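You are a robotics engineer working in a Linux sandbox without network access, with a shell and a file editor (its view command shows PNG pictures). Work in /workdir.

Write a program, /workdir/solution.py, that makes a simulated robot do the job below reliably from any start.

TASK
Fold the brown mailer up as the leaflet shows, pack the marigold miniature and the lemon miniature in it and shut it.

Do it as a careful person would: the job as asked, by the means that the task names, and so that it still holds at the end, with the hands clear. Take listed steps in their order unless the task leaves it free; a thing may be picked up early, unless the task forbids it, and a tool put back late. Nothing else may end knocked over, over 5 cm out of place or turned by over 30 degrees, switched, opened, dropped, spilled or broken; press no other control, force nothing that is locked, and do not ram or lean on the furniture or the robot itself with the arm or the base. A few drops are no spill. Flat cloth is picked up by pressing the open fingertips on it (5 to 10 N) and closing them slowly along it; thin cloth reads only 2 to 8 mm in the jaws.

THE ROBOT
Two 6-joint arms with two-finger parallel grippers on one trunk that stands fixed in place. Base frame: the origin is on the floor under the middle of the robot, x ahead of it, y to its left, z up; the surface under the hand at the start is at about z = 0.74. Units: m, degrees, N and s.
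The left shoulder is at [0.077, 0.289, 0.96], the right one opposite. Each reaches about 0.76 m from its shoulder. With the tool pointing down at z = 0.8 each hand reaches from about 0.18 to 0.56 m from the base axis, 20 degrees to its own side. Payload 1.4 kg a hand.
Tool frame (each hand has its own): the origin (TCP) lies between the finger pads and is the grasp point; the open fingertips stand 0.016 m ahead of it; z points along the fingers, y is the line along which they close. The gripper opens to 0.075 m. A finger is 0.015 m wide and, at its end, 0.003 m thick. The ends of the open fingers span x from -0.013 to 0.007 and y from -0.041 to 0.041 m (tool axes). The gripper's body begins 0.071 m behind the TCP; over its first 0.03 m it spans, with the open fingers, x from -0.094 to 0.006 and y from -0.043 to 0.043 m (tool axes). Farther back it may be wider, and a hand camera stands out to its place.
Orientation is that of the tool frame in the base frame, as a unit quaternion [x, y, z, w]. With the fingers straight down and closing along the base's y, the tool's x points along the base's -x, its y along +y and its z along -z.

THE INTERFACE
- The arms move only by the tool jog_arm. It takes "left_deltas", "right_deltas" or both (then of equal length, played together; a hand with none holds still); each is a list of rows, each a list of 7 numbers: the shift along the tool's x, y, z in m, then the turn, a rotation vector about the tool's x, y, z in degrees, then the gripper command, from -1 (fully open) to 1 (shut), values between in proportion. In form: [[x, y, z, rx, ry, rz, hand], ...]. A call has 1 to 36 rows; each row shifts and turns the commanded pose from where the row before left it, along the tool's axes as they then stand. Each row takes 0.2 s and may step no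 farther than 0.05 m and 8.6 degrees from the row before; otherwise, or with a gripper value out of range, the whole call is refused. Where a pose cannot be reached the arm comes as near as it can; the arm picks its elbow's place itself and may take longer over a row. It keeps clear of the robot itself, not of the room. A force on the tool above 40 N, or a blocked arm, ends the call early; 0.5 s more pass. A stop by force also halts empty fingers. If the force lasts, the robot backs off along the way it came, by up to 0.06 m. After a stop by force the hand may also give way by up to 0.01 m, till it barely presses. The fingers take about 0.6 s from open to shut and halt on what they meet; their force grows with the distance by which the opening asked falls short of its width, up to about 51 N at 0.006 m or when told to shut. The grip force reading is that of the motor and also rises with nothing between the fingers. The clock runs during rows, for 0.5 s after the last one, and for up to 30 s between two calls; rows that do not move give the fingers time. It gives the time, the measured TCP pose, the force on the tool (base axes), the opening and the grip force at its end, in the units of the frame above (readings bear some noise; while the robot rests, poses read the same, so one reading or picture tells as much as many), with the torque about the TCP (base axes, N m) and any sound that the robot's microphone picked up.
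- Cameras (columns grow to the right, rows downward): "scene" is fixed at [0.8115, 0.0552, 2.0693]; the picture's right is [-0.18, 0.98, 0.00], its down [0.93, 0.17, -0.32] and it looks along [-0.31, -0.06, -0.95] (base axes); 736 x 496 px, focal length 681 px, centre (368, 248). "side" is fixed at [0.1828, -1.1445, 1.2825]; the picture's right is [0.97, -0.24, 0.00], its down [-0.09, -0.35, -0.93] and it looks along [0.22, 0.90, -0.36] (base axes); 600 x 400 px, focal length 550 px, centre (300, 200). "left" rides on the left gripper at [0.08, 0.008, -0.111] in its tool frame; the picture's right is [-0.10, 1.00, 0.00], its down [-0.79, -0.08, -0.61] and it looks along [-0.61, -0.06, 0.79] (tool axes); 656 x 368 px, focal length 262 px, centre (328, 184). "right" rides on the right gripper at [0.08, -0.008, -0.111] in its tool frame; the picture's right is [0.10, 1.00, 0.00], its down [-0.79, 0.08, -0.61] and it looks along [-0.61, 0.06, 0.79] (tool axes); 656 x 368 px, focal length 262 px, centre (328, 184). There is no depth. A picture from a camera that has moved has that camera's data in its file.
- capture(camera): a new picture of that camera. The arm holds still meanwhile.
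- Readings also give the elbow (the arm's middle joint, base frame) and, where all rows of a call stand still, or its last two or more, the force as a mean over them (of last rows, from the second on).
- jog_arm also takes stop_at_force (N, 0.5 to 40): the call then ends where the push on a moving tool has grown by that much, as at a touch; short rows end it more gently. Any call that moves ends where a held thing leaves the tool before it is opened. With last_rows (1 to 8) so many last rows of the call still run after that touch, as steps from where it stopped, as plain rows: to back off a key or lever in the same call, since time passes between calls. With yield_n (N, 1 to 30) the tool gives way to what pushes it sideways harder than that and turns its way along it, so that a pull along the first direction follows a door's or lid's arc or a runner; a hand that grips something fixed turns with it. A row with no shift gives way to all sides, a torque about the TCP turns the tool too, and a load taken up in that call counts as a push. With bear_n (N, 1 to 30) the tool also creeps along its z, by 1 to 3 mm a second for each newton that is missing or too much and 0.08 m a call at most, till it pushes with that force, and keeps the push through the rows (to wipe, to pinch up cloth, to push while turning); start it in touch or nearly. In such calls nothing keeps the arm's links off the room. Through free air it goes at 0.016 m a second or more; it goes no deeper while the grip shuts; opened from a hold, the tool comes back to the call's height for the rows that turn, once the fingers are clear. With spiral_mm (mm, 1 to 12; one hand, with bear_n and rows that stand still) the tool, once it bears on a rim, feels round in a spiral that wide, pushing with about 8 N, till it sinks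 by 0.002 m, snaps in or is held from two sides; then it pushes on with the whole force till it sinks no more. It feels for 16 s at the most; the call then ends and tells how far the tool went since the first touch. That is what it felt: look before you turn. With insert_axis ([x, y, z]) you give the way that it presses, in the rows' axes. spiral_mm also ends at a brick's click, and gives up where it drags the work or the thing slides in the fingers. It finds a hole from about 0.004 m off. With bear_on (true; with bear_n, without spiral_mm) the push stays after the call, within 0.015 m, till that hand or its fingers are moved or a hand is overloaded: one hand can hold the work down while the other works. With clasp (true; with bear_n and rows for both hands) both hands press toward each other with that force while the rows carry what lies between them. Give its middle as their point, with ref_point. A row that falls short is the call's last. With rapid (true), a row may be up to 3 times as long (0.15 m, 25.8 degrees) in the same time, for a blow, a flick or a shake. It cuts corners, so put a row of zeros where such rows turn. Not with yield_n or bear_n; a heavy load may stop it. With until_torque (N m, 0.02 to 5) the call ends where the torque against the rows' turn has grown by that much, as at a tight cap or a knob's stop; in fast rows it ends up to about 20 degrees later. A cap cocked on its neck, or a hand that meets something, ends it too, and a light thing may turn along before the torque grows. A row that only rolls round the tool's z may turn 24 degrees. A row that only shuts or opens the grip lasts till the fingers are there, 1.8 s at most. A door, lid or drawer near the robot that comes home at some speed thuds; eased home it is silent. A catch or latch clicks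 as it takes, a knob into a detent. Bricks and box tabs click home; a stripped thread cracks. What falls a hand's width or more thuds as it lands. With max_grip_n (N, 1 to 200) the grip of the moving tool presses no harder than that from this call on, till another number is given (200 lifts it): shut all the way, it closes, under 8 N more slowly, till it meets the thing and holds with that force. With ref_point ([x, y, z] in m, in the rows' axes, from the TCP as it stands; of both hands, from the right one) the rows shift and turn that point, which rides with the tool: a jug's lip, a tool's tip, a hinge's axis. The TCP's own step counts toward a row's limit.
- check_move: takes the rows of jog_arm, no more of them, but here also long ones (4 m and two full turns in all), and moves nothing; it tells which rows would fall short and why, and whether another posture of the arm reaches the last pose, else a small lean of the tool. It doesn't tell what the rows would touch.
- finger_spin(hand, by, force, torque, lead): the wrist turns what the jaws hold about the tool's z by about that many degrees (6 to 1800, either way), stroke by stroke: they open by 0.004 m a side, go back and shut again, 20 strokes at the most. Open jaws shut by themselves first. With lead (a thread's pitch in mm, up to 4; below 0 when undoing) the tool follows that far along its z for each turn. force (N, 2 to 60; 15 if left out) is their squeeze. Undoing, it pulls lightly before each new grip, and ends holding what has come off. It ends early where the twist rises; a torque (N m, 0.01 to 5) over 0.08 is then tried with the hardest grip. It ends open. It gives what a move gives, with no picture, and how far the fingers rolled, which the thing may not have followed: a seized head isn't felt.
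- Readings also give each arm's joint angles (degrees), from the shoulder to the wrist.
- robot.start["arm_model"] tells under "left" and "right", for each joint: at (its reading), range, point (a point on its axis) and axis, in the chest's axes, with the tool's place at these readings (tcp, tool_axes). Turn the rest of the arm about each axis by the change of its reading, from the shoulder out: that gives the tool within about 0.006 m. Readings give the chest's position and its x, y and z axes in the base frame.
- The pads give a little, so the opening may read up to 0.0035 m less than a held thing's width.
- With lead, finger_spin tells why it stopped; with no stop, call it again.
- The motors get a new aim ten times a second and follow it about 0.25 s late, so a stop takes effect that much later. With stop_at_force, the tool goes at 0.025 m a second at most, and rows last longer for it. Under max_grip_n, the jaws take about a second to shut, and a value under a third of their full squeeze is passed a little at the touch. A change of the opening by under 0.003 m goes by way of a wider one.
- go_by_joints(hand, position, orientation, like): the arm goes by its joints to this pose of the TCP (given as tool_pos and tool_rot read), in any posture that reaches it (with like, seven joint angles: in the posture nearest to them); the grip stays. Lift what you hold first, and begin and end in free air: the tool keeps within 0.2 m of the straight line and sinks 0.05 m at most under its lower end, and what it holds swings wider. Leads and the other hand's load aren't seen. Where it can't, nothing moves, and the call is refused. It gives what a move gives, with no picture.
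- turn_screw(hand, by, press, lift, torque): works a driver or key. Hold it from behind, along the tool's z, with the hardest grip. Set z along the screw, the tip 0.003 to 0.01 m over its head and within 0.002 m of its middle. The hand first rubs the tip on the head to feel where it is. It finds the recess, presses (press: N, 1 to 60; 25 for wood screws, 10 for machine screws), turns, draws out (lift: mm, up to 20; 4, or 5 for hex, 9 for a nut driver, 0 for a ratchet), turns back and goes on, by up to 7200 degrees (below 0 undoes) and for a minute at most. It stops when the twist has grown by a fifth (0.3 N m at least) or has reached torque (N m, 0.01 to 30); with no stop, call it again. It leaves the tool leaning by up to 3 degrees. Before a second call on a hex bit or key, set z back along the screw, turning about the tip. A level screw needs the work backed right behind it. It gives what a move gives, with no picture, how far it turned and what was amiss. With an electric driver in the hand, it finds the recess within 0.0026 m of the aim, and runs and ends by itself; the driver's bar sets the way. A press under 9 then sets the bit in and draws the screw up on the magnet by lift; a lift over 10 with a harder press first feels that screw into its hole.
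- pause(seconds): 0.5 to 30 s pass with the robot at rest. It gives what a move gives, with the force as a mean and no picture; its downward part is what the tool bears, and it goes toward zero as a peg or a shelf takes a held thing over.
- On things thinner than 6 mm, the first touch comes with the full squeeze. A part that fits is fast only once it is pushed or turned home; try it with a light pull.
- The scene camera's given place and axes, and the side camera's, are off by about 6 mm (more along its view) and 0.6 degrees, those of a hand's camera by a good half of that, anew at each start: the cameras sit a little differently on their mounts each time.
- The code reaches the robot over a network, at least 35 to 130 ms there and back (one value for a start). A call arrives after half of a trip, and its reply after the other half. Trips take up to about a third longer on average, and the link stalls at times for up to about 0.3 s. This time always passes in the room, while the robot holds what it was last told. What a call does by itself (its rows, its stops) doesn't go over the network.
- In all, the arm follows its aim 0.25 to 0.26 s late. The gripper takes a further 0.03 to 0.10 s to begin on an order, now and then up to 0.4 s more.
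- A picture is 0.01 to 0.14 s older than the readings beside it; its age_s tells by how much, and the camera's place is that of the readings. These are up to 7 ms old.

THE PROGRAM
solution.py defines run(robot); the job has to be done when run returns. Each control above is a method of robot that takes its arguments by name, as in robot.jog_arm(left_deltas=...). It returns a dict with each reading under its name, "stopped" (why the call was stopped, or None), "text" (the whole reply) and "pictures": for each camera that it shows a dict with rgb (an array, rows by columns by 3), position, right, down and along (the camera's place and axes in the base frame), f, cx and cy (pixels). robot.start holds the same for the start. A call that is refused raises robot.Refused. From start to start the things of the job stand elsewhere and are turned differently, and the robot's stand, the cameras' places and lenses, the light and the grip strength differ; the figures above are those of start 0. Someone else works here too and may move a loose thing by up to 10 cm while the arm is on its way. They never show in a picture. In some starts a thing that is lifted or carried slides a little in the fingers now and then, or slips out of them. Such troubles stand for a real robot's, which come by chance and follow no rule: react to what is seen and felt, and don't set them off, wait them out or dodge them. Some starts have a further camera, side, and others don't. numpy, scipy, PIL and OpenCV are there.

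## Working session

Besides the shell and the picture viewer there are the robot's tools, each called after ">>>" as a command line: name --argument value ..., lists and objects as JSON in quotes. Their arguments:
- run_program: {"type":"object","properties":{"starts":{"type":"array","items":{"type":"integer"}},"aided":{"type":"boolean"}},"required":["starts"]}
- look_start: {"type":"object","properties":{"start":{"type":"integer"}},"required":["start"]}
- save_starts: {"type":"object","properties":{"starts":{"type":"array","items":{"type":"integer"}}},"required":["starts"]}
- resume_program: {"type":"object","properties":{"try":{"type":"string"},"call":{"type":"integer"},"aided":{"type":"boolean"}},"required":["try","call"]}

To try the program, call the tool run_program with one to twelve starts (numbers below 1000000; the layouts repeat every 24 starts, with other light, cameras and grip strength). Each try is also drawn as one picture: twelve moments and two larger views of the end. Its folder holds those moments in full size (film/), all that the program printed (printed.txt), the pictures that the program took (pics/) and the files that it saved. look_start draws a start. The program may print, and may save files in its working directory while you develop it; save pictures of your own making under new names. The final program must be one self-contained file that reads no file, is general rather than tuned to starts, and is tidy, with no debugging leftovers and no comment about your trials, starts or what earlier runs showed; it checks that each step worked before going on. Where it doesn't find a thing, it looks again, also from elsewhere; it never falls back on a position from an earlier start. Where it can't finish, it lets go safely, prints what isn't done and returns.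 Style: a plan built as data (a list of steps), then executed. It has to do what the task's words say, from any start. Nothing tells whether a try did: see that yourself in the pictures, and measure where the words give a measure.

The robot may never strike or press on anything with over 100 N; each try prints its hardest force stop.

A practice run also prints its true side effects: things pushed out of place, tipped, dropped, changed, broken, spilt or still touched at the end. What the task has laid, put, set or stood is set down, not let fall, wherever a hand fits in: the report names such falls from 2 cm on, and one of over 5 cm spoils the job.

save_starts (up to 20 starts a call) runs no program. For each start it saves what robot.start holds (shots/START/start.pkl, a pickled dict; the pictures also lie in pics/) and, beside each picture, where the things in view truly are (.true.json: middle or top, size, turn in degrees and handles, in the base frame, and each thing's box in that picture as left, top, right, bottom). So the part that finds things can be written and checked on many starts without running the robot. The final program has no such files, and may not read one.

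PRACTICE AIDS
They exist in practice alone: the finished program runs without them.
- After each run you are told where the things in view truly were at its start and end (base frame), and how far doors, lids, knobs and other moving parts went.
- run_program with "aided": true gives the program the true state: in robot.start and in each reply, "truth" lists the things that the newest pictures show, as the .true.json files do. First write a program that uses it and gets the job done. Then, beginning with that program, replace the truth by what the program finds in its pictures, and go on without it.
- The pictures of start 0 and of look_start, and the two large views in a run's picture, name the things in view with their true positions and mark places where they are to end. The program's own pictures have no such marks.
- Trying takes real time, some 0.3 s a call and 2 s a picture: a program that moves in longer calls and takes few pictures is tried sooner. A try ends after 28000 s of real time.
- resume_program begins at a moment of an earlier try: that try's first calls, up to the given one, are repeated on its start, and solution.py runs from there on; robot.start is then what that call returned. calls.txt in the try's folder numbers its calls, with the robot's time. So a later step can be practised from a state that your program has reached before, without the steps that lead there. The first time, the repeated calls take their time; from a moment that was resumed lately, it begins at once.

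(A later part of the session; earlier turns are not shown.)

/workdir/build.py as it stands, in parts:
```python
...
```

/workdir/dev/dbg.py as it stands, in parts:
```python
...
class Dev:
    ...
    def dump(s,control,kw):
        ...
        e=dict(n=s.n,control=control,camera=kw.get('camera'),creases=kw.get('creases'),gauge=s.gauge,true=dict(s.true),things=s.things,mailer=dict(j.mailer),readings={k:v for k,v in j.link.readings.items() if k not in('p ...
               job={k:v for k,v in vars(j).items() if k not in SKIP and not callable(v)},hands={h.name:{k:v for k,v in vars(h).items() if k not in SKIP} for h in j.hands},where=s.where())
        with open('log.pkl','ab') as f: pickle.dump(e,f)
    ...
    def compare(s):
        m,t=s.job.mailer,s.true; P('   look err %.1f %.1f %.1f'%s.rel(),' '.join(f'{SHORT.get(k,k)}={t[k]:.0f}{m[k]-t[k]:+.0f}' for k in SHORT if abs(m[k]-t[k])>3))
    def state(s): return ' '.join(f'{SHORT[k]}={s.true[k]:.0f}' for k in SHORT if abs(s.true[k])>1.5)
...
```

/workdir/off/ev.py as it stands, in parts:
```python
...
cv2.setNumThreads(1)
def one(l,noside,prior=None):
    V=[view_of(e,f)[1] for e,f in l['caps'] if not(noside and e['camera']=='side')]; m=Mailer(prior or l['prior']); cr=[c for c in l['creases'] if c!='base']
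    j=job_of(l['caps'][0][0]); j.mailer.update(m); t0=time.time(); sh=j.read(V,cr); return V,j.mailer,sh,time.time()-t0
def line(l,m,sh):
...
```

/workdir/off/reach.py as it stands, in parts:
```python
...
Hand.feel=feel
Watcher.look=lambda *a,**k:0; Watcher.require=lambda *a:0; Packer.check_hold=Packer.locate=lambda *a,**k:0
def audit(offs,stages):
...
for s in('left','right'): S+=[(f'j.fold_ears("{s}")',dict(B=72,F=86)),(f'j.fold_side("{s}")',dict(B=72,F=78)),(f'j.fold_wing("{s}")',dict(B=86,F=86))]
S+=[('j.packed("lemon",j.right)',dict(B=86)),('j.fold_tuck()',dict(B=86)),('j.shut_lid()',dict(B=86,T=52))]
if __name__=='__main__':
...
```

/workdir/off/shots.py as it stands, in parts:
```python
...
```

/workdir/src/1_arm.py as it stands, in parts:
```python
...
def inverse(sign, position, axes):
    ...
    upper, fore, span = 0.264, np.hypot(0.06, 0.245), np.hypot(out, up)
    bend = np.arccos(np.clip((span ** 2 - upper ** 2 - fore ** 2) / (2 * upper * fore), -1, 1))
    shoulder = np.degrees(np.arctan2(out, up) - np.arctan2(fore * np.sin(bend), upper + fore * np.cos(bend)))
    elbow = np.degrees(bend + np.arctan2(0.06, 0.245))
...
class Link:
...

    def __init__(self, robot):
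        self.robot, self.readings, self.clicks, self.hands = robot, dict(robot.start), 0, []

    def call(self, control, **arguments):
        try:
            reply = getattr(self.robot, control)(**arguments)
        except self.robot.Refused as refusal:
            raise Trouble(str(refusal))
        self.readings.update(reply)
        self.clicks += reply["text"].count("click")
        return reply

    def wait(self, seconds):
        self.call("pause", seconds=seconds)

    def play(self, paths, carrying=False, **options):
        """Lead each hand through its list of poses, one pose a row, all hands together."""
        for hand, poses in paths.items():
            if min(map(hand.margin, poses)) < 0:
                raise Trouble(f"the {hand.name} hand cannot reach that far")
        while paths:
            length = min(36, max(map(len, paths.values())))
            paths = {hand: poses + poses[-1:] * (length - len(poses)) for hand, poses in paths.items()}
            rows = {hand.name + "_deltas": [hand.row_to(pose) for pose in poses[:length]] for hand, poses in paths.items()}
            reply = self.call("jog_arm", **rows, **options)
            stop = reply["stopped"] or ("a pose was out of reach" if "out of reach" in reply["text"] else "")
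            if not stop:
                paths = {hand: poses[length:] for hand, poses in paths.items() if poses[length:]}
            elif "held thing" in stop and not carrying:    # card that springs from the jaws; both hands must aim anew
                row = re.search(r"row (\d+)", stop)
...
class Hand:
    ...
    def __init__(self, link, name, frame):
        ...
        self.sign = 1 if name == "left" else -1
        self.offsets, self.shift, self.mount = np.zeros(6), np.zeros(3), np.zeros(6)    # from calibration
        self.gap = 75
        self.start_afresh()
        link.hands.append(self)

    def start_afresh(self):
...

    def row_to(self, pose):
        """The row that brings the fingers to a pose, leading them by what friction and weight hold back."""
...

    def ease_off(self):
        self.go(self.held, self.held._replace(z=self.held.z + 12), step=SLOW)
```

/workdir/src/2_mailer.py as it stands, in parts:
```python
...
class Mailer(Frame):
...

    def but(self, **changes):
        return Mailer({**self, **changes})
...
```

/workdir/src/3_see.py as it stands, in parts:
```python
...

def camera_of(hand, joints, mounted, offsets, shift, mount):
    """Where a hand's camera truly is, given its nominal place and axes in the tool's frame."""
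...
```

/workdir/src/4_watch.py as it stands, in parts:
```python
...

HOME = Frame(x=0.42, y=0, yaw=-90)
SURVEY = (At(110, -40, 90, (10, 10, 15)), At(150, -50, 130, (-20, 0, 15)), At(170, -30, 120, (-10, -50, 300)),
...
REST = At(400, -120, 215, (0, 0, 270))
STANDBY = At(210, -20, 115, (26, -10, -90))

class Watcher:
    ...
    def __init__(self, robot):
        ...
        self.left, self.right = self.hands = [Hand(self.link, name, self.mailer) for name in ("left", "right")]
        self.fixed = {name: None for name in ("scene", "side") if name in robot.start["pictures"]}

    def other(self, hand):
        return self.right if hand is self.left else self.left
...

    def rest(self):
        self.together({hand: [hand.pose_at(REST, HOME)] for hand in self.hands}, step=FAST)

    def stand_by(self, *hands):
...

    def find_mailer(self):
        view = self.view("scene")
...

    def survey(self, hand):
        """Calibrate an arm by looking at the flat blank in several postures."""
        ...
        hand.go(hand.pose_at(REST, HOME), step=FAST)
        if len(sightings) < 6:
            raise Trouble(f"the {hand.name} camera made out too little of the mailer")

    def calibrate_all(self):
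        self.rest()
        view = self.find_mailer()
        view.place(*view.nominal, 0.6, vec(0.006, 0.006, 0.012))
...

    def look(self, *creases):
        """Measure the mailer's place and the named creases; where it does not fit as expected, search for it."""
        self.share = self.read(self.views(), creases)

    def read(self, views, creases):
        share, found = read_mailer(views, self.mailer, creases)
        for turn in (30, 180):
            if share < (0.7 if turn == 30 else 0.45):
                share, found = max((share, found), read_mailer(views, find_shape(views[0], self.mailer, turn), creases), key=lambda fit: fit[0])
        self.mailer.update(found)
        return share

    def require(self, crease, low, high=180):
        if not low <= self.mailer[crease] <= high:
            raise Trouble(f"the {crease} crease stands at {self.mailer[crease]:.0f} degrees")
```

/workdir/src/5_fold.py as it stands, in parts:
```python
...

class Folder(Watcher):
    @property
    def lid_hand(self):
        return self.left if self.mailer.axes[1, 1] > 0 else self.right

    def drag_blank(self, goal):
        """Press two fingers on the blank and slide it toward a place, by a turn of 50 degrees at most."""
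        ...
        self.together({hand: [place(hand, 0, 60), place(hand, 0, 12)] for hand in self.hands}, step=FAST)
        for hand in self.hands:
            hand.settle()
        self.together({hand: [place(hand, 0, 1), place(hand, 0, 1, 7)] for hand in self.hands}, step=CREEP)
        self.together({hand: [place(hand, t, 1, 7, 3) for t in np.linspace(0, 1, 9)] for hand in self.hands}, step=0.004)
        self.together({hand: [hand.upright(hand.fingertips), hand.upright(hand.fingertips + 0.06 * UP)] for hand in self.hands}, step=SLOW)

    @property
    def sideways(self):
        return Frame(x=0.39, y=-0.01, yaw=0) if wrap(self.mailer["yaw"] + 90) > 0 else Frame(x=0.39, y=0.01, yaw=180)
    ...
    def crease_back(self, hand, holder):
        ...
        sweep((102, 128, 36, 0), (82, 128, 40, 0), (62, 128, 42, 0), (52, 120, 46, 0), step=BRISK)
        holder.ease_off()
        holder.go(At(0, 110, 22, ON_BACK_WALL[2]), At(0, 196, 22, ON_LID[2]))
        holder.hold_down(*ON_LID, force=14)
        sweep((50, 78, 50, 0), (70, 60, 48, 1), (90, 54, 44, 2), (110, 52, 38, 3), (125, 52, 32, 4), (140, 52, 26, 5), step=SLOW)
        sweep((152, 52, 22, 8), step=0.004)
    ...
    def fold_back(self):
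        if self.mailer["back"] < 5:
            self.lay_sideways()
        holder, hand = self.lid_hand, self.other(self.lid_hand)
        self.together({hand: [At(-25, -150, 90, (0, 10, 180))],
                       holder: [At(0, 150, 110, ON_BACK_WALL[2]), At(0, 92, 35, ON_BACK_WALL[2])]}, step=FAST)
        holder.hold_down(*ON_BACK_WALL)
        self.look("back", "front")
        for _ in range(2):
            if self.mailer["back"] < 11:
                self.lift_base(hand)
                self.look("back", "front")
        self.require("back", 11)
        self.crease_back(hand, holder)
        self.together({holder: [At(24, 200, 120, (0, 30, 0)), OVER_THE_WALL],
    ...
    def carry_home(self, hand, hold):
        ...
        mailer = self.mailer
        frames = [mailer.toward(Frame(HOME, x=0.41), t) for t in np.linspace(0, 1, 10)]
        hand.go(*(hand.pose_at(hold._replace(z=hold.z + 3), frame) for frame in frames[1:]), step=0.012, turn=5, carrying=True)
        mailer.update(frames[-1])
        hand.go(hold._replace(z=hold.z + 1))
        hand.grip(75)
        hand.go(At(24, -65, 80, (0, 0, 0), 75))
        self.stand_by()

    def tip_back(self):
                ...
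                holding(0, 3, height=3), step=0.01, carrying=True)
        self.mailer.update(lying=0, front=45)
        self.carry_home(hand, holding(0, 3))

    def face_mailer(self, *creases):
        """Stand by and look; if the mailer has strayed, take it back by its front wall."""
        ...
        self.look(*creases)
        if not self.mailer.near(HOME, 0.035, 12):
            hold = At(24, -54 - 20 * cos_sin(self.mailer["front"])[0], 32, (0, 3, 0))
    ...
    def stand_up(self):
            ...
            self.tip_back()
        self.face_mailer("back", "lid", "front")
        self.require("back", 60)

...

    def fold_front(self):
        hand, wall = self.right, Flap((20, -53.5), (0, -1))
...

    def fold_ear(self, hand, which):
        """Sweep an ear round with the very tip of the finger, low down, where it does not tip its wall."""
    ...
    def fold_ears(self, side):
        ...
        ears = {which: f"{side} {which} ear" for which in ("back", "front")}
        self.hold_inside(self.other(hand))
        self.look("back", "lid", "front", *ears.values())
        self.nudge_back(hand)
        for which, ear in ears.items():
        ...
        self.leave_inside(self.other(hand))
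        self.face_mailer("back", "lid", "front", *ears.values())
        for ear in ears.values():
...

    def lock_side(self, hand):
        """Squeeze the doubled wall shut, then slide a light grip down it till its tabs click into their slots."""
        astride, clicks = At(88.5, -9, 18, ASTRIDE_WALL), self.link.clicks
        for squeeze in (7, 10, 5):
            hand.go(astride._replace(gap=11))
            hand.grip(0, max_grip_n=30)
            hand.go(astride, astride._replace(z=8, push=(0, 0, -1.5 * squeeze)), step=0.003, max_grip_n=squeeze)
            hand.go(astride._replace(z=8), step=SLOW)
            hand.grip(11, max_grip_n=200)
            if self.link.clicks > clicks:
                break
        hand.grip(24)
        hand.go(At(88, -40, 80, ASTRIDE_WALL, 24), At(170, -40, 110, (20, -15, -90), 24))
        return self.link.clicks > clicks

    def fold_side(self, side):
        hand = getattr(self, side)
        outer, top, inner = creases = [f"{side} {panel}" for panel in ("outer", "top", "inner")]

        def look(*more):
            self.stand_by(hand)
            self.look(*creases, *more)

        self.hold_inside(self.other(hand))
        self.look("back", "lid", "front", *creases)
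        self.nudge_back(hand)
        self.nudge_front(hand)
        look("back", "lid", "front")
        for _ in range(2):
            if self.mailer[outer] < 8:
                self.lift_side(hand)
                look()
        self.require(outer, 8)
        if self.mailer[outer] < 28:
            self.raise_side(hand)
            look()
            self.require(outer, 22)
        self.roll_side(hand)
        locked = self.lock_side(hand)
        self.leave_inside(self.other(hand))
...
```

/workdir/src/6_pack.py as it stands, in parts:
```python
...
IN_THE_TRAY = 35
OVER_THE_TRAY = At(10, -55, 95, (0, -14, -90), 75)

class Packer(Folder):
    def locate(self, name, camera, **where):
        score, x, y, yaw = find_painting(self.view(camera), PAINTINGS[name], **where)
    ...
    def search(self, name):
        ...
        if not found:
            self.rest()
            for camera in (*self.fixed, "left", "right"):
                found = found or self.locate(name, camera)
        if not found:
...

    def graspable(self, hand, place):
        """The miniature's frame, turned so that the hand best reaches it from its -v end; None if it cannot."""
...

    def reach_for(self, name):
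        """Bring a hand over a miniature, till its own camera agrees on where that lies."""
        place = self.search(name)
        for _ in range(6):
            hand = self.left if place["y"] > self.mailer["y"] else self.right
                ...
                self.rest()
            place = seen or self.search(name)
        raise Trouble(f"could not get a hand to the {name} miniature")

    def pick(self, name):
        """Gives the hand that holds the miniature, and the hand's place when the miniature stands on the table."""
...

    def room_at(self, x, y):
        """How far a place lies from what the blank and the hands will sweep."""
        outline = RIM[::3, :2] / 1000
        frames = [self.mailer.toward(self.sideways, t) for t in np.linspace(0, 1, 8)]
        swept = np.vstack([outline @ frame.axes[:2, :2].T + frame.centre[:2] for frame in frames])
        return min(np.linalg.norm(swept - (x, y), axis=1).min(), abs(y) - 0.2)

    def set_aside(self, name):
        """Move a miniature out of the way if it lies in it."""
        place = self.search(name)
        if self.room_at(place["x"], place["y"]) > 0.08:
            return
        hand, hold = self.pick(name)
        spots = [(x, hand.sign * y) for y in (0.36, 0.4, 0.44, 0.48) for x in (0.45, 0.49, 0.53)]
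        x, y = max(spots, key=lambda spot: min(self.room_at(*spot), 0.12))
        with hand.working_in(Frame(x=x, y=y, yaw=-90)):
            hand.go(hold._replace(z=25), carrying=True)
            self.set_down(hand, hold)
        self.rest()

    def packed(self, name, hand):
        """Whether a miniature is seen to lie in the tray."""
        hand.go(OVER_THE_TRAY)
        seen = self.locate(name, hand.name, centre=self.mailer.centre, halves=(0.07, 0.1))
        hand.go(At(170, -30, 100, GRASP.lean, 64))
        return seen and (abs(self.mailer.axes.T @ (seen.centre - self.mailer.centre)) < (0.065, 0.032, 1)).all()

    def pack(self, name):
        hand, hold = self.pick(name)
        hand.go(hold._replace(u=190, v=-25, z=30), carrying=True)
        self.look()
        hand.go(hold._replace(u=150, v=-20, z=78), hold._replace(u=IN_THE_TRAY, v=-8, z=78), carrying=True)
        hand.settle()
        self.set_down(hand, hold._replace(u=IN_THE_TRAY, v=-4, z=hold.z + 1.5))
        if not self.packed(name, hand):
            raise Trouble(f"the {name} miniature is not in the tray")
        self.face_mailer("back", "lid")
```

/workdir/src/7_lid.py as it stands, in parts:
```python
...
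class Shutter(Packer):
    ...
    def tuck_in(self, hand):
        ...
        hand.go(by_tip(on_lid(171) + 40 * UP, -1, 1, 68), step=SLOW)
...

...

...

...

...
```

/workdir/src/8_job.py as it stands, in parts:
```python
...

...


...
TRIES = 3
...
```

```bash
cd /workdir; python - <<'E'
def edit(p,*pairs):
    s=open(p).read()
    for a,b in pairs:
        if isinstance(a,tuple):
            i=s.index(a[0]); j=s.index(a[1],i) if a[1] else len(s); s=s[:i]+b+s[j:]
        else:
            assert a in s,(p,a); s=s.replace(a,b)
    open(p,'w').write(s)
edit('src/1_arm.py',
('''    bend = np.arccos(np.clip((span ** 2 - upper ** 2 - fore ** 2) / (2 * upper * fore), -1, 1))
''','''    stretch = (span ** 2 - upper ** 2 - fore ** 2) / (2 * upper * fore)
    bend = np.arccos(np.clip(stretch, -1, 1)) - max(stretch - 1, 0)
'''),
('''        for hand, poses in paths.items():
            if min(map(hand.margin, poses)) < 0:
                raise Trouble(f"the {hand.name} hand cannot reach that far")
''','''        paths = {hand: [hand.within_reach(pose) for pose in poses] for hand, poses in paths.items()}
'''),
('''    def row_to(self, pose):''','''    def within_reach(self, pose):
        """The pose, with the tool leant about its fingertips by as little as lets the arm reach it."""
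        def leant(turn):
            axes = turn_by(turn) @ pose.axes
            return Pose(pose.position + (pose.axes - axes) @ TIP, axes, pose.gap)

        turn = np.zeros(3)
        while np.linalg.norm(turn) < 12:
            margin = self.margin(leant(turn))
            if margin > 3:
                return leant(turn)
            slope = vec(*(self.margin(leant(turn + nudge)) for nudge in np.eye(3) / 10)) - margin
            turn = (np.linalg.norm(turn) + 0.5) * unit(turn + 0.5 * unit(slope + 1e-9))
        raise Trouble(f"the {self.name} hand cannot reach that far")

    def row_to(self, pose):'''),
('''        self.gap = 75
''','''        self.gap, self.held, self.load = 75, None, None
'''),
('''        self.offsets, self.shift, self.mount = np.zeros(6), np.zeros(3), np.zeros(6)    # from calibration
''',''),
('''        self.start_afresh()
        link.hands.append(self)
''','''        self.forget_calibration()
        link.hands.append(self)

    def forget_calibration(self):
        self.offsets, self.shift, self.mount = np.zeros(6), np.zeros(3), np.zeros(6)
        self.start_afresh()
'''),
('''    def ease_off(self):
        self.go(self.held, self.held._replace(z=self.held.z + 12), step=SLOW)
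''','''    def ease_off(self):
        self.go(self.held, self.held._replace(z=self.held.z + 12), step=SLOW)

    def withdraw(self):
        """From anywhere: loosen the jaws, draw back along the fingers and go out to the arm's own side."""
        self.start_afresh()
        self.grip(min(self.opening + 20, 75) if self.opening > 0.4 else 0, max_grip_n=200)
        pose = self.wanted
        ways = [pose._replace(position=pose.position - back * pose.axes[:, 2] + 0.02 * UP) for back in (0.09, 0.07, 0.05, 0.03)]
        self.go(next((way for way in ways if self.margin(way) > 3), pose), step=0.012)
        x, y, z = self.wanted.position
        out = vec(np.clip(x, 0.36, 0.47), self.sign * max(self.sign * y, 0.26), max(z, TABLE + 0.14))
        self.go(Pose(out, attitude(0, -20 * -self.sign, 180), pose.gap), step=0.015)
'''.replace("-20 * -self.sign","20 * self.sign")),
)
edit('src/2_mailer.py',
('''    def but(self''','''    def height(self, panel):
        """How high the panel's highest point stands, in mm."""
        return 1000 * (self.outlines()[list(PANELS).index(panel)][:, 2].max() - TABLE)

    def but(self'''))
edit('src/4_watch.py',
('HOME = Frame(x=0.42,','HOME = Frame(x=0.415,'),
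('''STANDBY = At''','''TUCKED_IN = At(120, -115, 215, (0, 0, 270))
STANDBY = At'''),
('''    def rest(self):
        self.together({hand: [hand.pose_at(REST, HOME)] for hand in self.hands}, step=FAST)
''','''    def rest(self, place=REST):
        self.together({hand: [hand.pose_at(place, HOME)] for hand in self.hands}, step=FAST)
'''),
('''        if len(sightings) < 6:
            raise Trouble(f"the {hand.name} camera made out too little of the mailer")
''','''        if len(sightings) < 6:
            raise Trouble(f"the {hand.name} camera made out too little of the mailer")
        share, seen = read_mailer([self.view("scene")], self.mailer, ())
        if share < 0.5 or not seen.near(self.mailer, 0.003, 1):
            raise Trouble("the mailer was moved meanwhile")
'''),
(('    def find_mailer','    def survey'),'''    def find_blank(self):
        for place in (REST, TUCKED_IN):
            self.rest(place)
            view = self.view("scene")
            share, found = read_mailer([view], find_shape(view, self.mailer), ())
            if share > 0.5:
                self.mailer.update(found, lying=1)
                return view
        raise Trouble("found no flat mailer")

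'''),
('''        self.rest()
        view = self.find_mailer()
''','''        self.fixed = dict.fromkeys(self.fixed)
        for hand in self.hands:
            hand.forget_calibration()
        view = self.find_blank()
        self.rest()
'''),
('''        for hand in self.hands:
            self.survey(hand)
''','''        for hand in self.hands:
            self.survey(hand)
        self.calibrated = True
'''),
('''        self.fixed = {name: None for name in ("scene", "side") if name in robot.start["pictures"]}
''','''        self.fixed = {name: None for name in ("scene", "side") if name in robot.start["pictures"]}
        self.calibrated = False
'''),
(('    def look(self','    def require'),'''    def look(self, *creases):
        """Measure the mailer's place and the named creases; where it does not fit as expected, search for it."""
        self.share, found = search_mailer(self.views(), self.mailer, creases)
        if self.share < 0.5:
            raise Trouble("the mailer is not to be made out")
        self.mailer.update(found)

    @contextmanager
    def held(self, hand, take, leave, *creases):
        """One hand holds the mailer while the other works; after a trouble, that one is drawn out first."""
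        taken_at = Frame(self.mailer)
        take(hand)
        try:
            self.look(*creases)
            if not self.mailer.near(taken_at, 0.015, 7):
                raise Trouble("the mailer has moved")
            yield
        except Trouble:
            self.other(hand).withdraw()
            raise
        finally:
            with hand.working_in(taken_at):
                leave(hand)

'''),
('''            raise Trouble(f"the {crease} crease stands at {self.mailer[crease]:.0f} degrees")
''','''            raise Trouble(f"the {crease} crease stands at {self.mailer[crease]:.0f} degrees")

    def raise_until(self, panel, height, move, look):
        """Repeat a move till a panel is seen to stand so high."""
        for _ in range(3):
            if self.mailer.height(panel) < height:
                move()
                look()
        if self.mailer.height(panel) < height:
            raise Trouble(f"the {panel} panel does not stay up")
'''))
edit('src/3_see.py',
('''def camera_of(''','''def search_mailer(views, expected, creases):
    """As read_mailer; while the fit is poor, the guesses go farther and farther from what is expected."""
    best = read_mailer(views, expected, creases)
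    for enough, turn, shape in ((0.75, 30, expected), (0.6, 180, expected), (0.6, 180, expected.but(lying=1 - expected["lying"]))):
        if best[0] < enough:
            best = max(best, read_mailer(views, find_shape(views[0], shape, turn), creases), key=lambda fit: fit[0])
    return best


def camera_of('''))
edit('src/5_fold.py',
('''hand.upright(hand.fingertips + 0.06 * UP)] for hand in self.hands}, step=SLOW)
''','''hand.upright(hand.fingertips + 0.06 * UP)] for hand in self.hands}, step=SLOW)
        mailer.update(x=goal["x"], y=goal["y"], yaw=wrap(mailer["yaw"] + 0.9 * turn))
        self.rest()
'''),
('''        holder.ease_off()

    def fold_back''','''        holder.ease_off()
        self.mailer["back"] = 83

    def fold_back'''),
(('''        holder.hold_down(*ON_BACK_WALL)
''','''        self.crease_back(hand'''),'''        holder.hold_down(*ON_BACK_WALL)
        self.look("back", "front")
        if abs(holder.tip - holder.held[:3]).max() > 15:
            raise Trouble("the mailer has moved")
        self.raise_until("front", 28, lambda: self.lift_base(hand), lambda: self.look("back", "front"))
'''),
('''        if self.mailer["back"] < 5:
            self.lay_sideways()
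''','''        if self.mailer["back"] > 72:
            return
        if self.mailer["back"] < 5:
            self.lay_sideways()
'''),
(('        frames = [mailer.toward(Frame(HOME','        hand.go(hold._replace(z=hold.z + 1))'),'''        kick = 0.02 if mailer["front"] < 70 else 0    # a wall that springs back from the jaws pushes the mailer away
        frames = [mailer.toward(Frame(HOME, x=HOME["x"] - kick), t) for t in np.linspace(0, 1, 10)]
        hand.go(*(hand.pose_at(hold._replace(z=hold.z + 3), frame) for frame in frames[1:]), step=0.012, turn=5, carrying=True)
        mailer.update(frames[-1])
'''),
('''        hand.go(At(24, -65, 80, (0, 0, 0), 75))
''','''        hand.go(At(24, -65, 80, (0, 0, 0), 75))
        mailer.update(HOME)
'''),
('lying=0, front=45','lying=0, front=52, back=72'),
('''    def face_mailer(self, *creases):''','''    def face_mailer(self, *creases, within=0.025):'''),
('near(HOME, 0.035, 12)','near(HOME, within, 8)'),
('''        self.face_mailer("back", "lid", "front")
        self.require("back", 60)''','''        self.face_mailer("back", "lid", "front", within=0.012)
        self.require("back", 60)'''),
(('    def fold_front','    def fold_ear('),'''    def crease_front(self, hand):
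        wall = Flap((20, -53.5), (0, -1))

        def sweep(*rows, step):
            hand.go(*(wall.behind(angle, radius, (8, -tilt, 0), force) for angle, radius, tilt, force in rows), step=step)

        hand.go(At(120, -100, 100, (15, -10, -15)), At(20, -115, 60, (8, -12, 0)), At(20, -112, 24, (8, -14, 0)), step=FAST)
        hand.settle()
        sweep((35, 42, 14, 0), (60, 40, 14, 3), (90, 40, 14, 4), (115, 40, 14, 4), (135, 40, 12, 5), step=SLOW)
        sweep((150, 40, 10, 7), step=0.004)
        self.link.wait(5)
        sweep((135, 38, 12, 0), (110, 38, 14, 0), (85, 40, 14, 0), (65, 44, 14, 0), (65, 85, 10, 0), step=0.012)
        hand.go(At(170, -60, 100, (25, -8, -60)), step=FAST)

    def fold_front(self):
        with self.held(self.left, self.hold_flap, self.leave_flap, "front"):
            self.crease_front(self.right)
        self.face_mailer("back", "lid", "front", within=0.012)
        self.require("front", 76)

'''),
(('''        self.hold_inside(self.other(hand))
        self.look("back", "lid", "front", *ears''','''        self.face_mailer("back", "lid", "front", *ears'''),'''        with self.held(self.other(hand), self.hold_inside, self.leave_inside, "back", "lid", "front", *ears.values()):
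            self.nudge_back(hand)
            for which, ear in ears.items():
                if self.mailer[ear] < 70:
                    self.fold_ear(hand, which)
'''),
('"front", *ears.values())\n        for ear','"front", *ears.values(), within=0.014)\n        for ear'),
(('    def lock_side',None),'''    def lock_side(self, hand):
        """Squeeze the doubled wall shut, then slide a light grip down it till its tabs click into their slots."""
        astride, clicks = At(88.5, -9, 18, ASTRIDE_WALL), self.link.clicks
        for squeeze in (7, 10, 5):
            hand.go(astride._replace(gap=11))
            hand.grip(0, max_grip_n=30)
            hand.go(astride, astride._replace(z=8, push=(0, 0, -1.5 * squeeze)), step=0.003, max_grip_n=squeeze)
            hand.go(astride._replace(z=8), step=SLOW)
            hand.grip(11, max_grip_n=200)
            if self.link.clicks > clicks:
                break
        hand.grip(24)
        hand.go(At(88, -40, 80, ASTRIDE_WALL, 24), At(170, -40, 110, (20, -15, -90), 24))

    def fold_side(self, side):
        hand, mailer = getattr(self, side), self.mailer
        outer, top, inner = creases = [f"{side} {panel}" for panel in ("outer", "top", "inner")]

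        def look():
            self.stand_by(hand)
            self.look("back", "lid", outer, top)

        if side not in self.locked:
            with self.held(self.other(hand), self.hold_inside, self.leave_inside, "back", "lid", "front", *creases):
                if not self.locked:    # a locked wall keeps the back and the front upright
                    self.nudge_back(hand)
                    self.nudge_front(hand)
                self.raise_until(inner, 18, lambda: self.lift_side(hand), look)
                self.raise_until(inner, 52, lambda: self.raise_side(hand), look)
                clicks = self.link.clicks
                self.roll_side(hand)
                self.lock_side(hand)
                if self.link.clicks == clicks:
                    raise Trouble("the tabs did not click into their slots")
                self.locked.add(side)
                mailer.update(dict.fromkeys(creases, 90))
        self.face_mailer("back", "lid", "front", outer)
        self.require(outer, 80)
'''),
('''class Folder(Watcher):
''','''class Folder(Watcher):
    def __init__(self, robot):
        super().__init__(robot)
        self.locked = set()

'''))
edit('src/6_pack.py',
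(('    def locate(','    def graspable'),'''    def __init__(self, robot):
        super().__init__(robot)
        self.slots = {}    # for each miniature, the hand whose half of the tray it goes to

    def locate(self, name, camera, enough=0.68, **where):
        score, x, y, yaw = find_painting(self.view(camera), PAINTINGS[name], **where)
        return Frame(x=x, y=y, yaw=yaw) if score > enough else None

    def search(self, name):
        """Where a miniature lies: by the scene camera, then by all cameras with the arms in two other places."""
        found = self.locate(name, "scene")
        for place in (REST, TUCKED_IN):
            if not found:
                self.rest(place)
                found = next(filter(None, (self.locate(name, camera) for camera in (*self.fixed, "left", "right"))), None)
        if found is not None and self.left.wanted.position[1] < 0.15:
            self.rest()
        return found

    def find(self, name):
        place = self.search(name)
        if not place:
            raise Trouble(f"the {name} miniature is nowhere to be seen")
        return place

    def in_tray(self, place):
        return self.locked and (abs(self.mailer.axes.T @ (place.centre - self.mailer.centre)) < (0.07, 0.036, 1)).all()

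'''),
('''    def reach_for(self, name):
        """Bring a hand over a miniature, till its own camera agrees on where that lies."""
        place = self.search(name)
''','''    def reach_for(self, name, place):
        """Bring a hand over a miniature, till its own camera agrees on where that lies."""
'''),
('place = seen or self.search(name)','place = seen or self.find(name)'),
(('    def pick(','    def room_at'),'''    def pick(self, name, place):
        """Gives the hand that holds the miniature; its load is its place when the miniature stands on the table."""
        hand, frame = self.reach_for(name, place)
        with hand.working_in(frame):
            hand.go(GRASP._replace(z=28))
            hold = GRASP._replace(z=hand.feel(*GRASP[:2], GRASP.lean, GRASP.gap) + 2)
            hand.go(hold, step=CREEP)
            hand.grip(0, max_grip_n=35)
            hand.load = hold._replace(gap=0)
            self.carry(hand, dict(z=25), step=SLOW)
        return hand

    def holds_miniature(self, hand):
        return hand.load and abs(hand.opening - 1000 * MINIATURE[0]) < 5

    def carry(self, hand, *places, **options):
        if self.holds_miniature(hand):
            hand.go(*(hand.load._replace(**place) for place in places), carrying=True, **options)
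        if not self.holds_miniature(hand):
            raise Slip("the jaws do not hold the miniature")

    def set_down(self, hand, u=0, v=0, floor=0):
        hold = hand.load._replace(u=u, v=v)
        hand.go(hold._replace(z=hand.feel(u, v, hold.lean, level=hold.z + floor)))
        hand.grip(64, max_grip_n=200)
        hand.load = None
        hand.go(hold._replace(v=v - 4, z=30, gap=64), hold._replace(v=v - 14, z=80, gap=64), step=0.012)

    def put_aside(self, hand):
        spots = [(x, hand.sign * y) for y in (0.36, 0.4, 0.44, 0.48) for x in (0.45, 0.49, 0.53)]
        x, y = max(spots, key=lambda spot: min(self.room_at(*spot), 0.12))
        with hand.working_in(Frame(x=x, y=y, yaw=-90)):
            self.carry(hand, dict(z=25))
            self.set_down(hand)
        self.rest()

'''),
('''        frames = [self.mailer.toward(self.sideways, t) for t in np.linspace(0, 1, 8)]
''','''        frames = [self.mailer.toward(self.sideways if self.mailer["lying"] else HOME, t) for t in np.linspace(0, 1, 8)]
'''),
(('    def set_aside',None),'''    def set_aside(self, name):
        """Move a miniature out of the way if it lies in it."""
        place = self.find(name)
        if self.room_at(place["x"], place["y"]) < 0.08:
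            self.put_aside(self.pick(name, place))

    def put_in(self, hand, name):
        taken = [owner for other, owner in self.slots.items() if other != name]
        self.slots[name] = self.other(hand) if hand in taken else hand
        u = IN_THE_TRAY if self.slots[name] is hand else -IN_THE_TRAY
        self.carry(hand, dict(u=190, v=-25, z=30))
        self.look()
        self.carry(hand, dict(u=150, v=-20, z=78), dict(u=u, v=-8, z=78))
        hand.settle()
        self.set_down(hand, u, -4, floor=1.5)

    def seen_in_tray(self, hand, name):
        hand.go(OVER_THE_TRAY)
        seen = self.locate(name, hand.name, enough=0.4, centre=self.mailer.centre, halves=(0.07, 0.1))
        hand.go(BESIDE_THE_TRAY)
        return seen and self.in_tray(seen)

    def pack(self, name):
        place = self.search(name)
        if place and not self.in_tray(place):
            hand = self.pick(name, place)
            self.put_in(hand, name)
        else:
            hand = self.slots.get(name, self.right)
            hand.go(BESIDE_THE_TRAY)
        if not self.seen_in_tray(hand, name):
            raise Trouble(f"the {name} miniature is not in the tray")
        self.face_mailer("back", "lid")
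'''),
('OVER_THE_TRAY = At(10, -55, 95, (0, -14, -90), 75)','OVER_THE_TRAY = At(10, -48, 100, (0, -14, -90), 75)\nBESIDE_THE_TRAY = At(170, -30, 100, GRASP.lean, 64)'))
edit('src/7_lid.py',
('''        hand.go(At(0, -20, 190, (28, -12, 0), 68), At(170, -10, 190, (25, -10, -30), 68))
''','''        hand.go(At(0, -20, 190, (28, -12, 0), 68), At(170, -10, 190, (25, -10, -30), 68))
        self.mailer.update(lid=171 - self.mailer["back"], tuck=90)
'''),
(('    def fold_wing',None),'''    def fold_wing(self, side):
        hand, wing = getattr(self, side), f"{side} wing"
        with self.held(self.other(hand), self.pinch_wall, self.leave_wall, "back", "lid", wing):
            if self.mailer[wing] < 45:
                self.twist_wing(hand)
                self.stand_by(hand)
                self.look("back", "lid", wing)
                self.require(wing, 45)
            if self.mailer[wing] < 80:
                self.squeeze_wing(hand)
        self.face_mailer("back", "lid", wing)
        self.require(wing, 80, 110)

    def fold_tuck(self):
        with self.held(self.left, self.pinch_wall, self.leave_wall, "back", "lid", "tuck"):
            self.crease_tuck(self.right)
        self.face_mailer("back", "lid", "tuck")
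        self.require("tuck", 40)

    def shut_lid(self):
        mailer = self.mailer
        if mailer["back"] + mailer["lid"] < 160:
            with self.held(self.left, self.back_up, self.leave_back, "back", "lid", "tuck"):
                self.tuck_in(self.right)
            self.stand_by()
            self.look("lid")
            self.require("lid", 160 - mailer["back"])
        self.press_lid(self.right)
        self.stand_by()
        self.link.wait(5)
        self.look("lid")
        self.require("lid", 174 - mailer["back"])
'''))
edit('src/8_job.py',
(('    def let_go','Step = '),'''    def let_go(self):
        """Set down what is carried, release what is held and draw both hands clear."""
        for hand in self.hands:
            if self.holds_miniature(hand):
                hand.start_afresh()
                u, v, z = hand.tip
                if u < 150 and self.locked:
                    self.carry(hand, dict(u=u, v=v - 4, z=78), dict(u=190, v=-25, z=78))
                self.put_aside(hand)
            hand.load = None
            hand.withdraw()
        self.rest()

    def recover(self):
        self.let_go()
        if self.calibrated:
            self.look("back", "lid", "front")
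            if not self.mailer["lying"] and self.mailer["lid"] < 30:
                self.face_mailer("back", "lid", "front")

    def attempt(self, step):
        for tried in range(TRIES):
            try:
                if tried:
                    self.recover()
                step.action(self, *step.arguments)
                return True
            except Trouble as trouble:
                print(f"Trouble in trying to {step.what}: {trouble}")
        return False


'''),('TRIES = 3','TRIES = 4'))
edit('off/ev.py',("sh=j.read(V,cr); return V,j.mailer,sh","sh,m=search_mailer(V,seed(l,m),cr); return V,m,sh"),
("def one(",'''def seed(l,m):
    t=l['true']; w=l['where']
    if w.startswith('lay_side') and not m.near(Mailer(t),0.005,2): m.update(x=t['x']+0.012,y=t['y']-0.01,yaw=t['yaw']+4)
    if w.startswith('fold_back') and t['back']>60: m['back']=83
    if 'stand_up' in w: m.update(x=t['x']+0.003,front=52,back=72)
    for s in('left','right'):
        if t[s+' inner']>80 and m[s+' inner']<80: m.update({s+' '+k:90 for k in('outer','top','inner')})
    if t['lid']>70 and m['lid']<40: m.update(lid=171-m['back'],tuck=90)
    return m
def one('''))
edit('dev/dbg.py',("m,t=s.job.mailer,s.true; P('   look err %.1f %.1f %.1f'%s.rel(),","m,t=s.job.mailer,s.true; P('   look %.2f err %.1f %.1f %.1f'%(s.job.share,*s.rel()),"),
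("if k not in SKIP and not callable(v)}","if k not in SKIP+('slots',) and not callable(v)}"))
E
python build.py; python -c "import sys; sys.path.insert(0,'dev'); import core"; sed -i 's/Watcher.require=lambda \*a:0;/Watcher.require=lambda *a:0; Watcher.raise_until=lambda s,p,h,m,l:(m(),l()); Hand.withdraw=lambda s:0;/; s/j.packed(\\"lemon\\",j.right)/j.seen_in_tray(j.right,\\"lemon\\")/; s/j.packed("lemon",j.right)/j.seen_in_tray(j.right,"lemon")/' off/reach.py; python off/reach.py 0.415 0,0 20
(python off/ev.py 0 073_start0 073_start3 073_start9 > /tmp/e0.txt &  python off/ev.py 1 073_start0 073_start3 073_start9 > /tmp/e1.txt; wait); cat /tmp/e1.txt; grep " n " /tmp/e0.txt; wc -l /tmp/e0.txt
```

```text
joint crease_tuck:1491         0.0 q4=-88 row18/18 right cal4 (0, 0, 0)
reach fold_ear:1129           14.6 row13/13 right cal8 (0, 0, 0)
reach fold_ear:1131           15.2 row1/4 right cal8 (0, 0, 0)
reach nudge_back:1156         16.1 row8/12 right cal8 (0, 0, 0)
reach tuck_in:1570            17.9 row18/18 right cal5 (0, 0, 0)
shelf fold_ear:1135           10.4 row2/18 left cal0 (0, 0, 0)
shelf fold_ear:1133           16.9 row12/12 left cal6 (0, 0, 0)
_start0 7 face_mailer<stand_up   sh0.85 d(0.2 1.4 -0.1) F=53-4
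_start0 9 face_mailer<fold_front sh0.94 d(-0.2 1.2 0.2) L=6+3
_start0 13 face_mailer<fold_ears  sh0.95 d(0.0 0.8 0.3) L=8+4
_start0 14 fold_side<attempt      sh0.95 d(0.4 0.5 0.2) lt=-14+13
_start0 16 look<fold_side         sh0.90 d(-0.3 0.6 0.1) lt=17-22 li=-1+8
_start0 17 look<fold_side         sh0.90 d(0.1 1.0 0.2) lt=9+6
_start0 19 face_mailer<fold_side  sh0.96 d(-0.7 0.8 0.1) lt=88-39
_start0 20 fold_side<attempt      sh0.97 d(-0.3 0.7 -0.0) rt=-12+11
_start0 22 look<fold_side         sh0.94 d(-0.9 1.1 0.1) rt=15-9
_start0 23 look<fold_side         sh0.76 d(1.0 1.0 0.4) rt=4+9
_start0 24 attempt                sh0.13 d(-78.1 65.3 -130.1) B=83+28 T=0+30 rfe=90-59 ro=90-12 ri=-3+9
_start0 25 attempt                sh0.14 d(30.6 199.5 -1.5) B=84-13 L=9+61 rw=1+59 ro=50+48 lbe=90+6 lt=87+9
073_start0 n 27 time 45 share med 0.91
_start3 5 fold_back<attempt      sh0.80 d(0.6 1.0 -0.4) F=1+3
_start3 6 face_mailer<stand_up   sh0.77 d(-1.1 -0.4 0.0) B=72-6 L=3+8
_start3 8 face_mailer<fold_front sh0.73 d(-0.6 -0.7 0.0) B=73-5 L=2+6 F=86-4
_start3 9 fold_ears<attempt      sh0.82 d(-0.7 -0.5 0.2) F=87-6
_start3 10 face_mailer<fold_ears  sh0.75 d(-0.4 -0.6 0.1) B=71-4 L=3+6
_start3 11 fold_ears<attempt      sh0.84 d(-0.3 -1.1 -0.0) B=69-4 L=6+5
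_start3 12 face_mailer<fold_ears  sh0.83 d(-0.4 0.1 0.1) F=79-4
_start3 13 fold_side<attempt      sh0.86 d(-0.6 -1.0 0.1) lt=-14+13
_start3 14 look<fold_side         sh0.88 d(-0.5 -1.0 0.1) L=7+4
_start3 16 look<fold_side         sh0.84 d(-1.4 -0.2 0.0) lt=6-8 li=0+9
_start3 18 face_mailer<fold_side  sh0.81 d(-0.9 0.7 -0.3) L=4+3 lt=89-54
_start3 19 fold_side<attempt      sh0.86 d(-0.8 0.6 -0.4) B=85-4 L=6+5 F=86-5 rt=13-13
_start3 20 look<fold_side         sh0.89 d(-0.5 0.2 -0.2) B=90-4 L=6+5 F=91-7
_start3 22 look<fold_side         sh0.64 d(0.8 2.8 -0.8) 
_start3 23 attempt                sh0.82 d(-0.2 -1.4 0.1) rfe=85-9 lfe=89+12
_start3 24 attempt                sh0.86 d(0.7 -1.6 0.3) F=91-8 L=3-4 rfe=89-21
_start3 25 fold_side<attempt      sh0.82 d(1.3 -1.0 0.3) B=90-4 L=5+5 rt=10+6
_start3 26 look<fold_side         sh0.77 d(-2.3 -0.3 0.1) B=91-3 L=6+4 F=88-5
_start3 27                        sh0.41 d(-2.5 0.7 -0.3) 
073_start3 n 28 time 30 share med 0.82
_start9 7 fold_back<attempt      sh0.82 d(-0.7 -0.3 -0.2) F=1+7
_start9 15 fold_side<attempt      sh0.97 d(0.0 0.3 0.6) lt=-14+13
_start9 17 look<fold_side         sh0.90 d(0.4 0.4 0.5) lt=17-19 li=0+10
_start9 18 look<fold_side         sh0.91 d(0.4 0.5 0.4) lt=10+7
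_start9 20 fold_side<attempt      sh0.95 d(-0.8 1.4 0.2) rt=13-13
_start9 22 look<fold_side         sh0.92 d(-0.3 1.0 0.4) rt=-13+13
_start9 23 look<fold_side         sh0.90 d(-0.6 1.3 0.4) rt=19-21 ri=-0+10
_start9 24 attempt                sh0.95 d(-0.4 -0.2 0.1) rt=7+8 lfe=90+6 lt=87+8
_start9 25 attempt                sh0.90 d(0.2 0.2 -0.2) lfe=90+7 lbe=90-9 lt=87+8 li=92-9
_start9 30 face_mailer<fold_side  sh0.91 d(0.1 0.4 0.6) rt=87-19 ri=92+18
_start9 32 attempt                sh0.90 d(0.8 0.3 -0.2) rbe=89+12 lfe=90-9 lbe=89-10 lt=87-57
_start9 33 attempt                sh0.42 d(-3.3 108.1 0.1) B=85+19 T=0+66 rfe=90-9 rw=2+45 lbe=89-29 lw=-0+18 lo=90-6 lt=87-87 li=92-80
_start9 34                        sh0.37 d(0.9 1.3 0.2) 
073_start9 n 35 time 53 share med 0.92
073_start0 n 27 time 61 share med 0.92
073_start3 n 28 time 41 share med 0.83
073_start9 n 35 time 73 share med 0.92
47 /tmp/e0.txt
```

```bash
cd /workdir; cat > /tmp/a.py <<'E'
import sys,time; sys.path.insert(0,'/workdir/off')
from replay import *
from shots import *
for s in (3,16):
    run=f'073_start{s}'; L=dbg.loadlog(run); C={e['n']:f for e,f in captures(run)}; cal=[e for e in L if e['control']=='cal'][0]; caps=[e for e in L if e['control']=='capture' and e['n']<=cal['n']]
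    j=dbg.JOB[0](type('R',(),dict(start={'pictures':{'scene':0,'side':0},**caps[0]['readings']}))); q=list(caps); first=caps[0]
    def call(control,**k):
        if control!='capture': return {'stopped':None,'text':''}
        e=first if k['camera']=='scene' else next(e for e in q if e['camera']==k['camera'])
        if e in q: q.remove(e)
        j.link.readings=dict(e['readings'])
        for h in j.hands: h.drag=e['hands'][h.name]['drag']
        f=C[e['n']]; c=json.load(open(f[:-4]+'.json')); c['rgb']=np.asarray(Image.open(f).convert('RGB')); return {'pictures':{e['camera']:c}}
    j.link.call=call; old=core.aim_camera; S=[]
    def aim(*a): r=old(*a); S.append(round(r[0],2)); return r
    core.aim_camera=aim; t=time.time(); j.calibrate_all(); core.aim_camera=old; print(s,time.time()-t,S)
    print([round(j.mailer[k]-cal['mailer'][k],4) for k in('x','y','yaw')])
    for h in j.hands:
        o=cal['hands'][h.name]; print(h.offsets,h.shift*1000,'\n',o['offsets'],o['shift']*1000)
E
python /tmp/a.py
cat > solution.py <<'E'
import sys; sys.path.insert(0,'/workdir/dev')
from dbg import *
@guard
def run(robot):
    d=Dev(robot,truth=False); d.plan(); d.do('let_go')
E
python off/t.py fold_front,fold_ears:right x=0.415 "ang={'B':72,'F':52}" only=0 2>&1 | cut -c1-170 | tail -40
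```

```text
3 3.770002841949463 [np.float64(0.9), np.float64(0.84), np.float64(0.97), np.float64(0.93), np.float64(0.91), np.float64(0.95), np.float64(0.92), np.float64(0.97), np.float64(0.98), np.float64(0.93), np.float64(0.96), np.float64(0.99), np.float64(0.97), np.float64(0.96), np.float64(0.98), np.float64(0.94), np.float64(0.97), np.float64(0.95), np.float64(0.92)]
[np.float64(-0.0003), np.float64(0.0), np.float64(-0.0015)]
[ 0.046  0.184  0.153  2.108  0.232 -2.861] [ 18.84  -22.572  -2.613] 
 [ 0.021  0.273  0.145  2.074  0.234 -2.876] [ 19.116 -22.788  -2.052]
[ 0.664 -0.112  0.315 -1.613  2.639  0.117] [  4.232 -17.872   0.568] 
 [ 0.67  -0.097  0.312 -1.631  2.653  0.131] [  4.425 -17.933   0.834]
16 3.669461965560913 [np.float64(0.92), np.float64(0.87), np.float64(0.98), np.float64(0.94), np.float64(0.79), np.float64(0.98), np.float64(0.83), np.float64(0.88), np.float64(0.97), np.float64(0.88), np.float64(0.94), np.float64(0.99), np.float64(0.96), np.float64(0.9), np.float64(0.97), np.float64(0.9), np.float64(0.98), np.float64(0.98), np.float64(0.85)]
[np.float64(-0.0001), np.float64(-0.0001), np.float64(-0.0064)]
[ 0.146 -0.049  0.079  2.734  0.539 -0.696] [17.047  6.051 -0.793] 
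 [ 0.171 -0.036  0.079  2.725  0.549 -0.696] [17.199  6.216 -0.737]
[-0.551  0.071 -0.071  0.373 -0.056  0.037] [ 5.428 12.319  0.114] 
 [-0.505  0.036 -0.086  0.399 -0.03   0.084] [ 5.667 12.282 -0.198]
[1 5s] hold_flap<held: F=51 B=69 l(166 -1 35.2) F(2 -5 3) o75.0   | gap120 lim(15, 'l', -9, 3, 103, 73, 90, -9)
[2 6s] feel<hold_down:  l(166 -0 15.0) F(2 -0 4) o75.0   | gap120 lim(43, 'l')
[3 6s] feel<hold_down:  l(166 -0 7.9) F(1 -0 4) o75.0   | gap120 lim(43, 'l')
[4 7s] feel<hold_down:  l(166 -0 4.5) F(2 -2 7) o74.9  l.f:li=4 | gap120 lim(43, 'l')
[5 9s] hold_down<hold_flap:  l(166 0 4.2) F(1 5 20) o75.0  l.f:li=10 | gap120 lim(43, 'l')
[6 13s] crease_front<fold_front: B=65 r(20 -112 24.1) F(1 1 4)  l.f:li=8 | gap84 lim(17, 'r')
[7 16s] crease_front<fold_front: F=129 r(20 -33 28.7) F(4 -10 5)  l.f:li=7 r.f:F=6 | gap67 lim(60, 'r')
[8 17s] crease_front<fold_front: F=145 box(-1 2 0 t0) r(20 -26 21.6) F(4 -11 8)  r.f:F=8 l.f:li=7 | gap66 lim(59, 'r')
[9 23s] crease_front<fold_front wait: B=60 box(-1 3 1 t0)  r.f:F=8 l.f:li=6 | gap9  lim(999,)
[10 25s] crease_front<fold_front: F=84 box(-1 3 1 t0) r(19 -92 75.7) F(-0 2 -4)  r.f:F=7 l.f:li=6 | gap66 lim(53, 'r')
[11 28s] crease_front<fold_front: B=57 box(-1 3 1 t0) r(169 -60 100.0) F(-1 6 -1)  l.f:li=6 | gap96 lim(53, 'r')
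[12 30s] ease_off<leave_flap:  box(-1 3 1 t0) l(166 0 16.6) F(0 1 -4) o75.0  l.f:li=6 | gap120 lim(43, 'l')
[13 33s] leave_flap<held:  box(-1 3 1 t0) l(200 -30 100.1) F(-1 6 -1)   | gap120 lim(36, 'l')
[14 35s] stand_by<face_mailer:  box(-1 3 1 t0) l(210 -20 114.8) F(-1 -7 0) r(210 -20 114.8) F(-1 -7 0)   | gap120 lim(49, 'l')
== [14] fold_front (0.418 0.001 -89) F=84 B=55 rbe=-2  real 6s
[15 38s] hold_inside<held: B=54 l(43 -14 21.8) F(2 -5 4)   | gap120 lim(39, 'l')
[16 39s] feel<hold_down:  l(42 -7 14.8) F(2 -5 4)   | gap120 lim(54, 'l')
[17 40s] feel<hold_down:  l(42 -7 7.9) F(-1 -1 4)   | gap120 lim(54, 'l')
[18 41s] feel<hold_down:  l(42 -7 5.1) F(2 -5 12)  l.f:base=12 | gap120 lim(54, 'l')
[19 43s] hold_down<hold_inside: B=61 l(42 -7 5.0) F(-2 2 17) o1.0  l.f:base=21 | gap120 lim(53, 'l')
[20 46s] nudge_back<fold_ears: B=69 rw=3 r(105 113 94.3) F(2 11 -0)  l.f:base=21 r.f:rw=1 | gap120 lim(27, 'r')
[21 48s] nudge_back<fold_ears: B=97 L=3 r(104 45 100.1) F(2 8 -1)  l.f:base=20 r.f:rw=1 | gap120 lim(42, 'r')
[22 51s] nudge_back<fold_ears: B=67 r(199 20 90.8) F(3 7 -1)  l.f:base=20 r.f:rw=1 | gap120 lim(37, 'r')
[23 54s] fold_ear<fold_ears:  r(160 83 14.0) F(0 -11 3)  l.f:base=19 | gap120 lim(22, 'r')
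[24 55s] fold_ear<fold_ears: F=82 r(121 84 12.2) F(1 -9 3)  l.f:base=19 | gap120 lim(27, 'r')
[25 61s] fold_ear<fold_ears: B=75 rbe=101 r(88 25 15.1) F(4 2 5)  l.f:base=19 r.f:rbe=2 | gap120 lim(30, 'r')
[26 63s] fold_ear<fold_ears: B=63 rbe=150 r(60 40 15.0) F(3 -1 -4)  l.f:base=19 r.f:rbe=2 | gap49 lim(22, 'r')
[27 67s] fold_ear<fold_ears wait: L=0 box(0 2 -0 t0)  l.f:base=19 r.f:rbe=2 | gap9  lim(999,)
[28 69s] fold_ear<fold_ears: rbe=87 box(0 2 -0 t0) r(99 25 14.0) F(-1 -5 5)  l.f:base=19 r.f:rbe=1 | gap47 lim(24, 'r')
[29 70s] fold_ear<fold_ears:  box(0 2 -0 t0) r(149 11 35.8) F(-2 4 -6)  l.f:base=19 | gap120 lim(39, 'r')
[30 73s] fold_ear<fold_ears: B=66 box(0 2 -0 t0) r(119 -82 13.5) F(4 -2 7)  l.f:base=17 | gap116 lim(17, 'r')
[31 77s] fold_ear<fold_ears: F=78 rfe=102 box(0 2 -0 t0) r(88 -21 14.1) F(3 -5 4)  l.f:base=19 r.f:rfe=2 | gap92 lim(21, 'r')
[32 79s] fold_ear<fold_ears: F=73 rfe=150 box(0 2 -0 t0) r(62 -32 12.2) F(3 -4 3)  l.f:base=19 r.f:rfe=2 | gap93 lim(39, 'r')
[33 83s] fold_ear<fold_ears wait: F=70 rfe=153 box(1 2 -0 t0)  l.f:base=19 r.f:rfe=2 | gap9  lim(999,)
[34 85s] fold_ear<fold_ears: rfe=88 box(1 2 -0 t0) r(98 -22 14.5) F(-1 4 -5)  l.f:base=19 r.f:rfe=2 | gap95 lim(37, 'r')
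[35 86s] fold_ear<fold_ears:  box(1 2 -0 t0) r(148 -23 36.2) F(-2 4 -5)  l.f:base=19 | gap120 lim(36, 'r')
[36 88s] ease_off<leave_inside:  box(1 2 -0 t0) l(43 -6 17.5) F(1 1 -4) o1.0  l.f:base=19 | gap120 lim(53, 'l')
[37 91s] leave_inside<held:  box(1 2 -0 t0) l(169 -28 101.1) F(-4 5 -3)   | gap120 lim(39, 'l')
[38 93s] stand_by<face_mailer: B=63 box(1 2 -0 t0) l(210 -21 115.1) F(-2 -7 0) r(208 -23 116.6) F(-2 -5 -0)   | gap120 lim(37, 'r')
== [38] fold_ears:right (0.420 -0.000 -90) F=69 B=63 rfe=88 rbe=87 rw=3  real 16s
```

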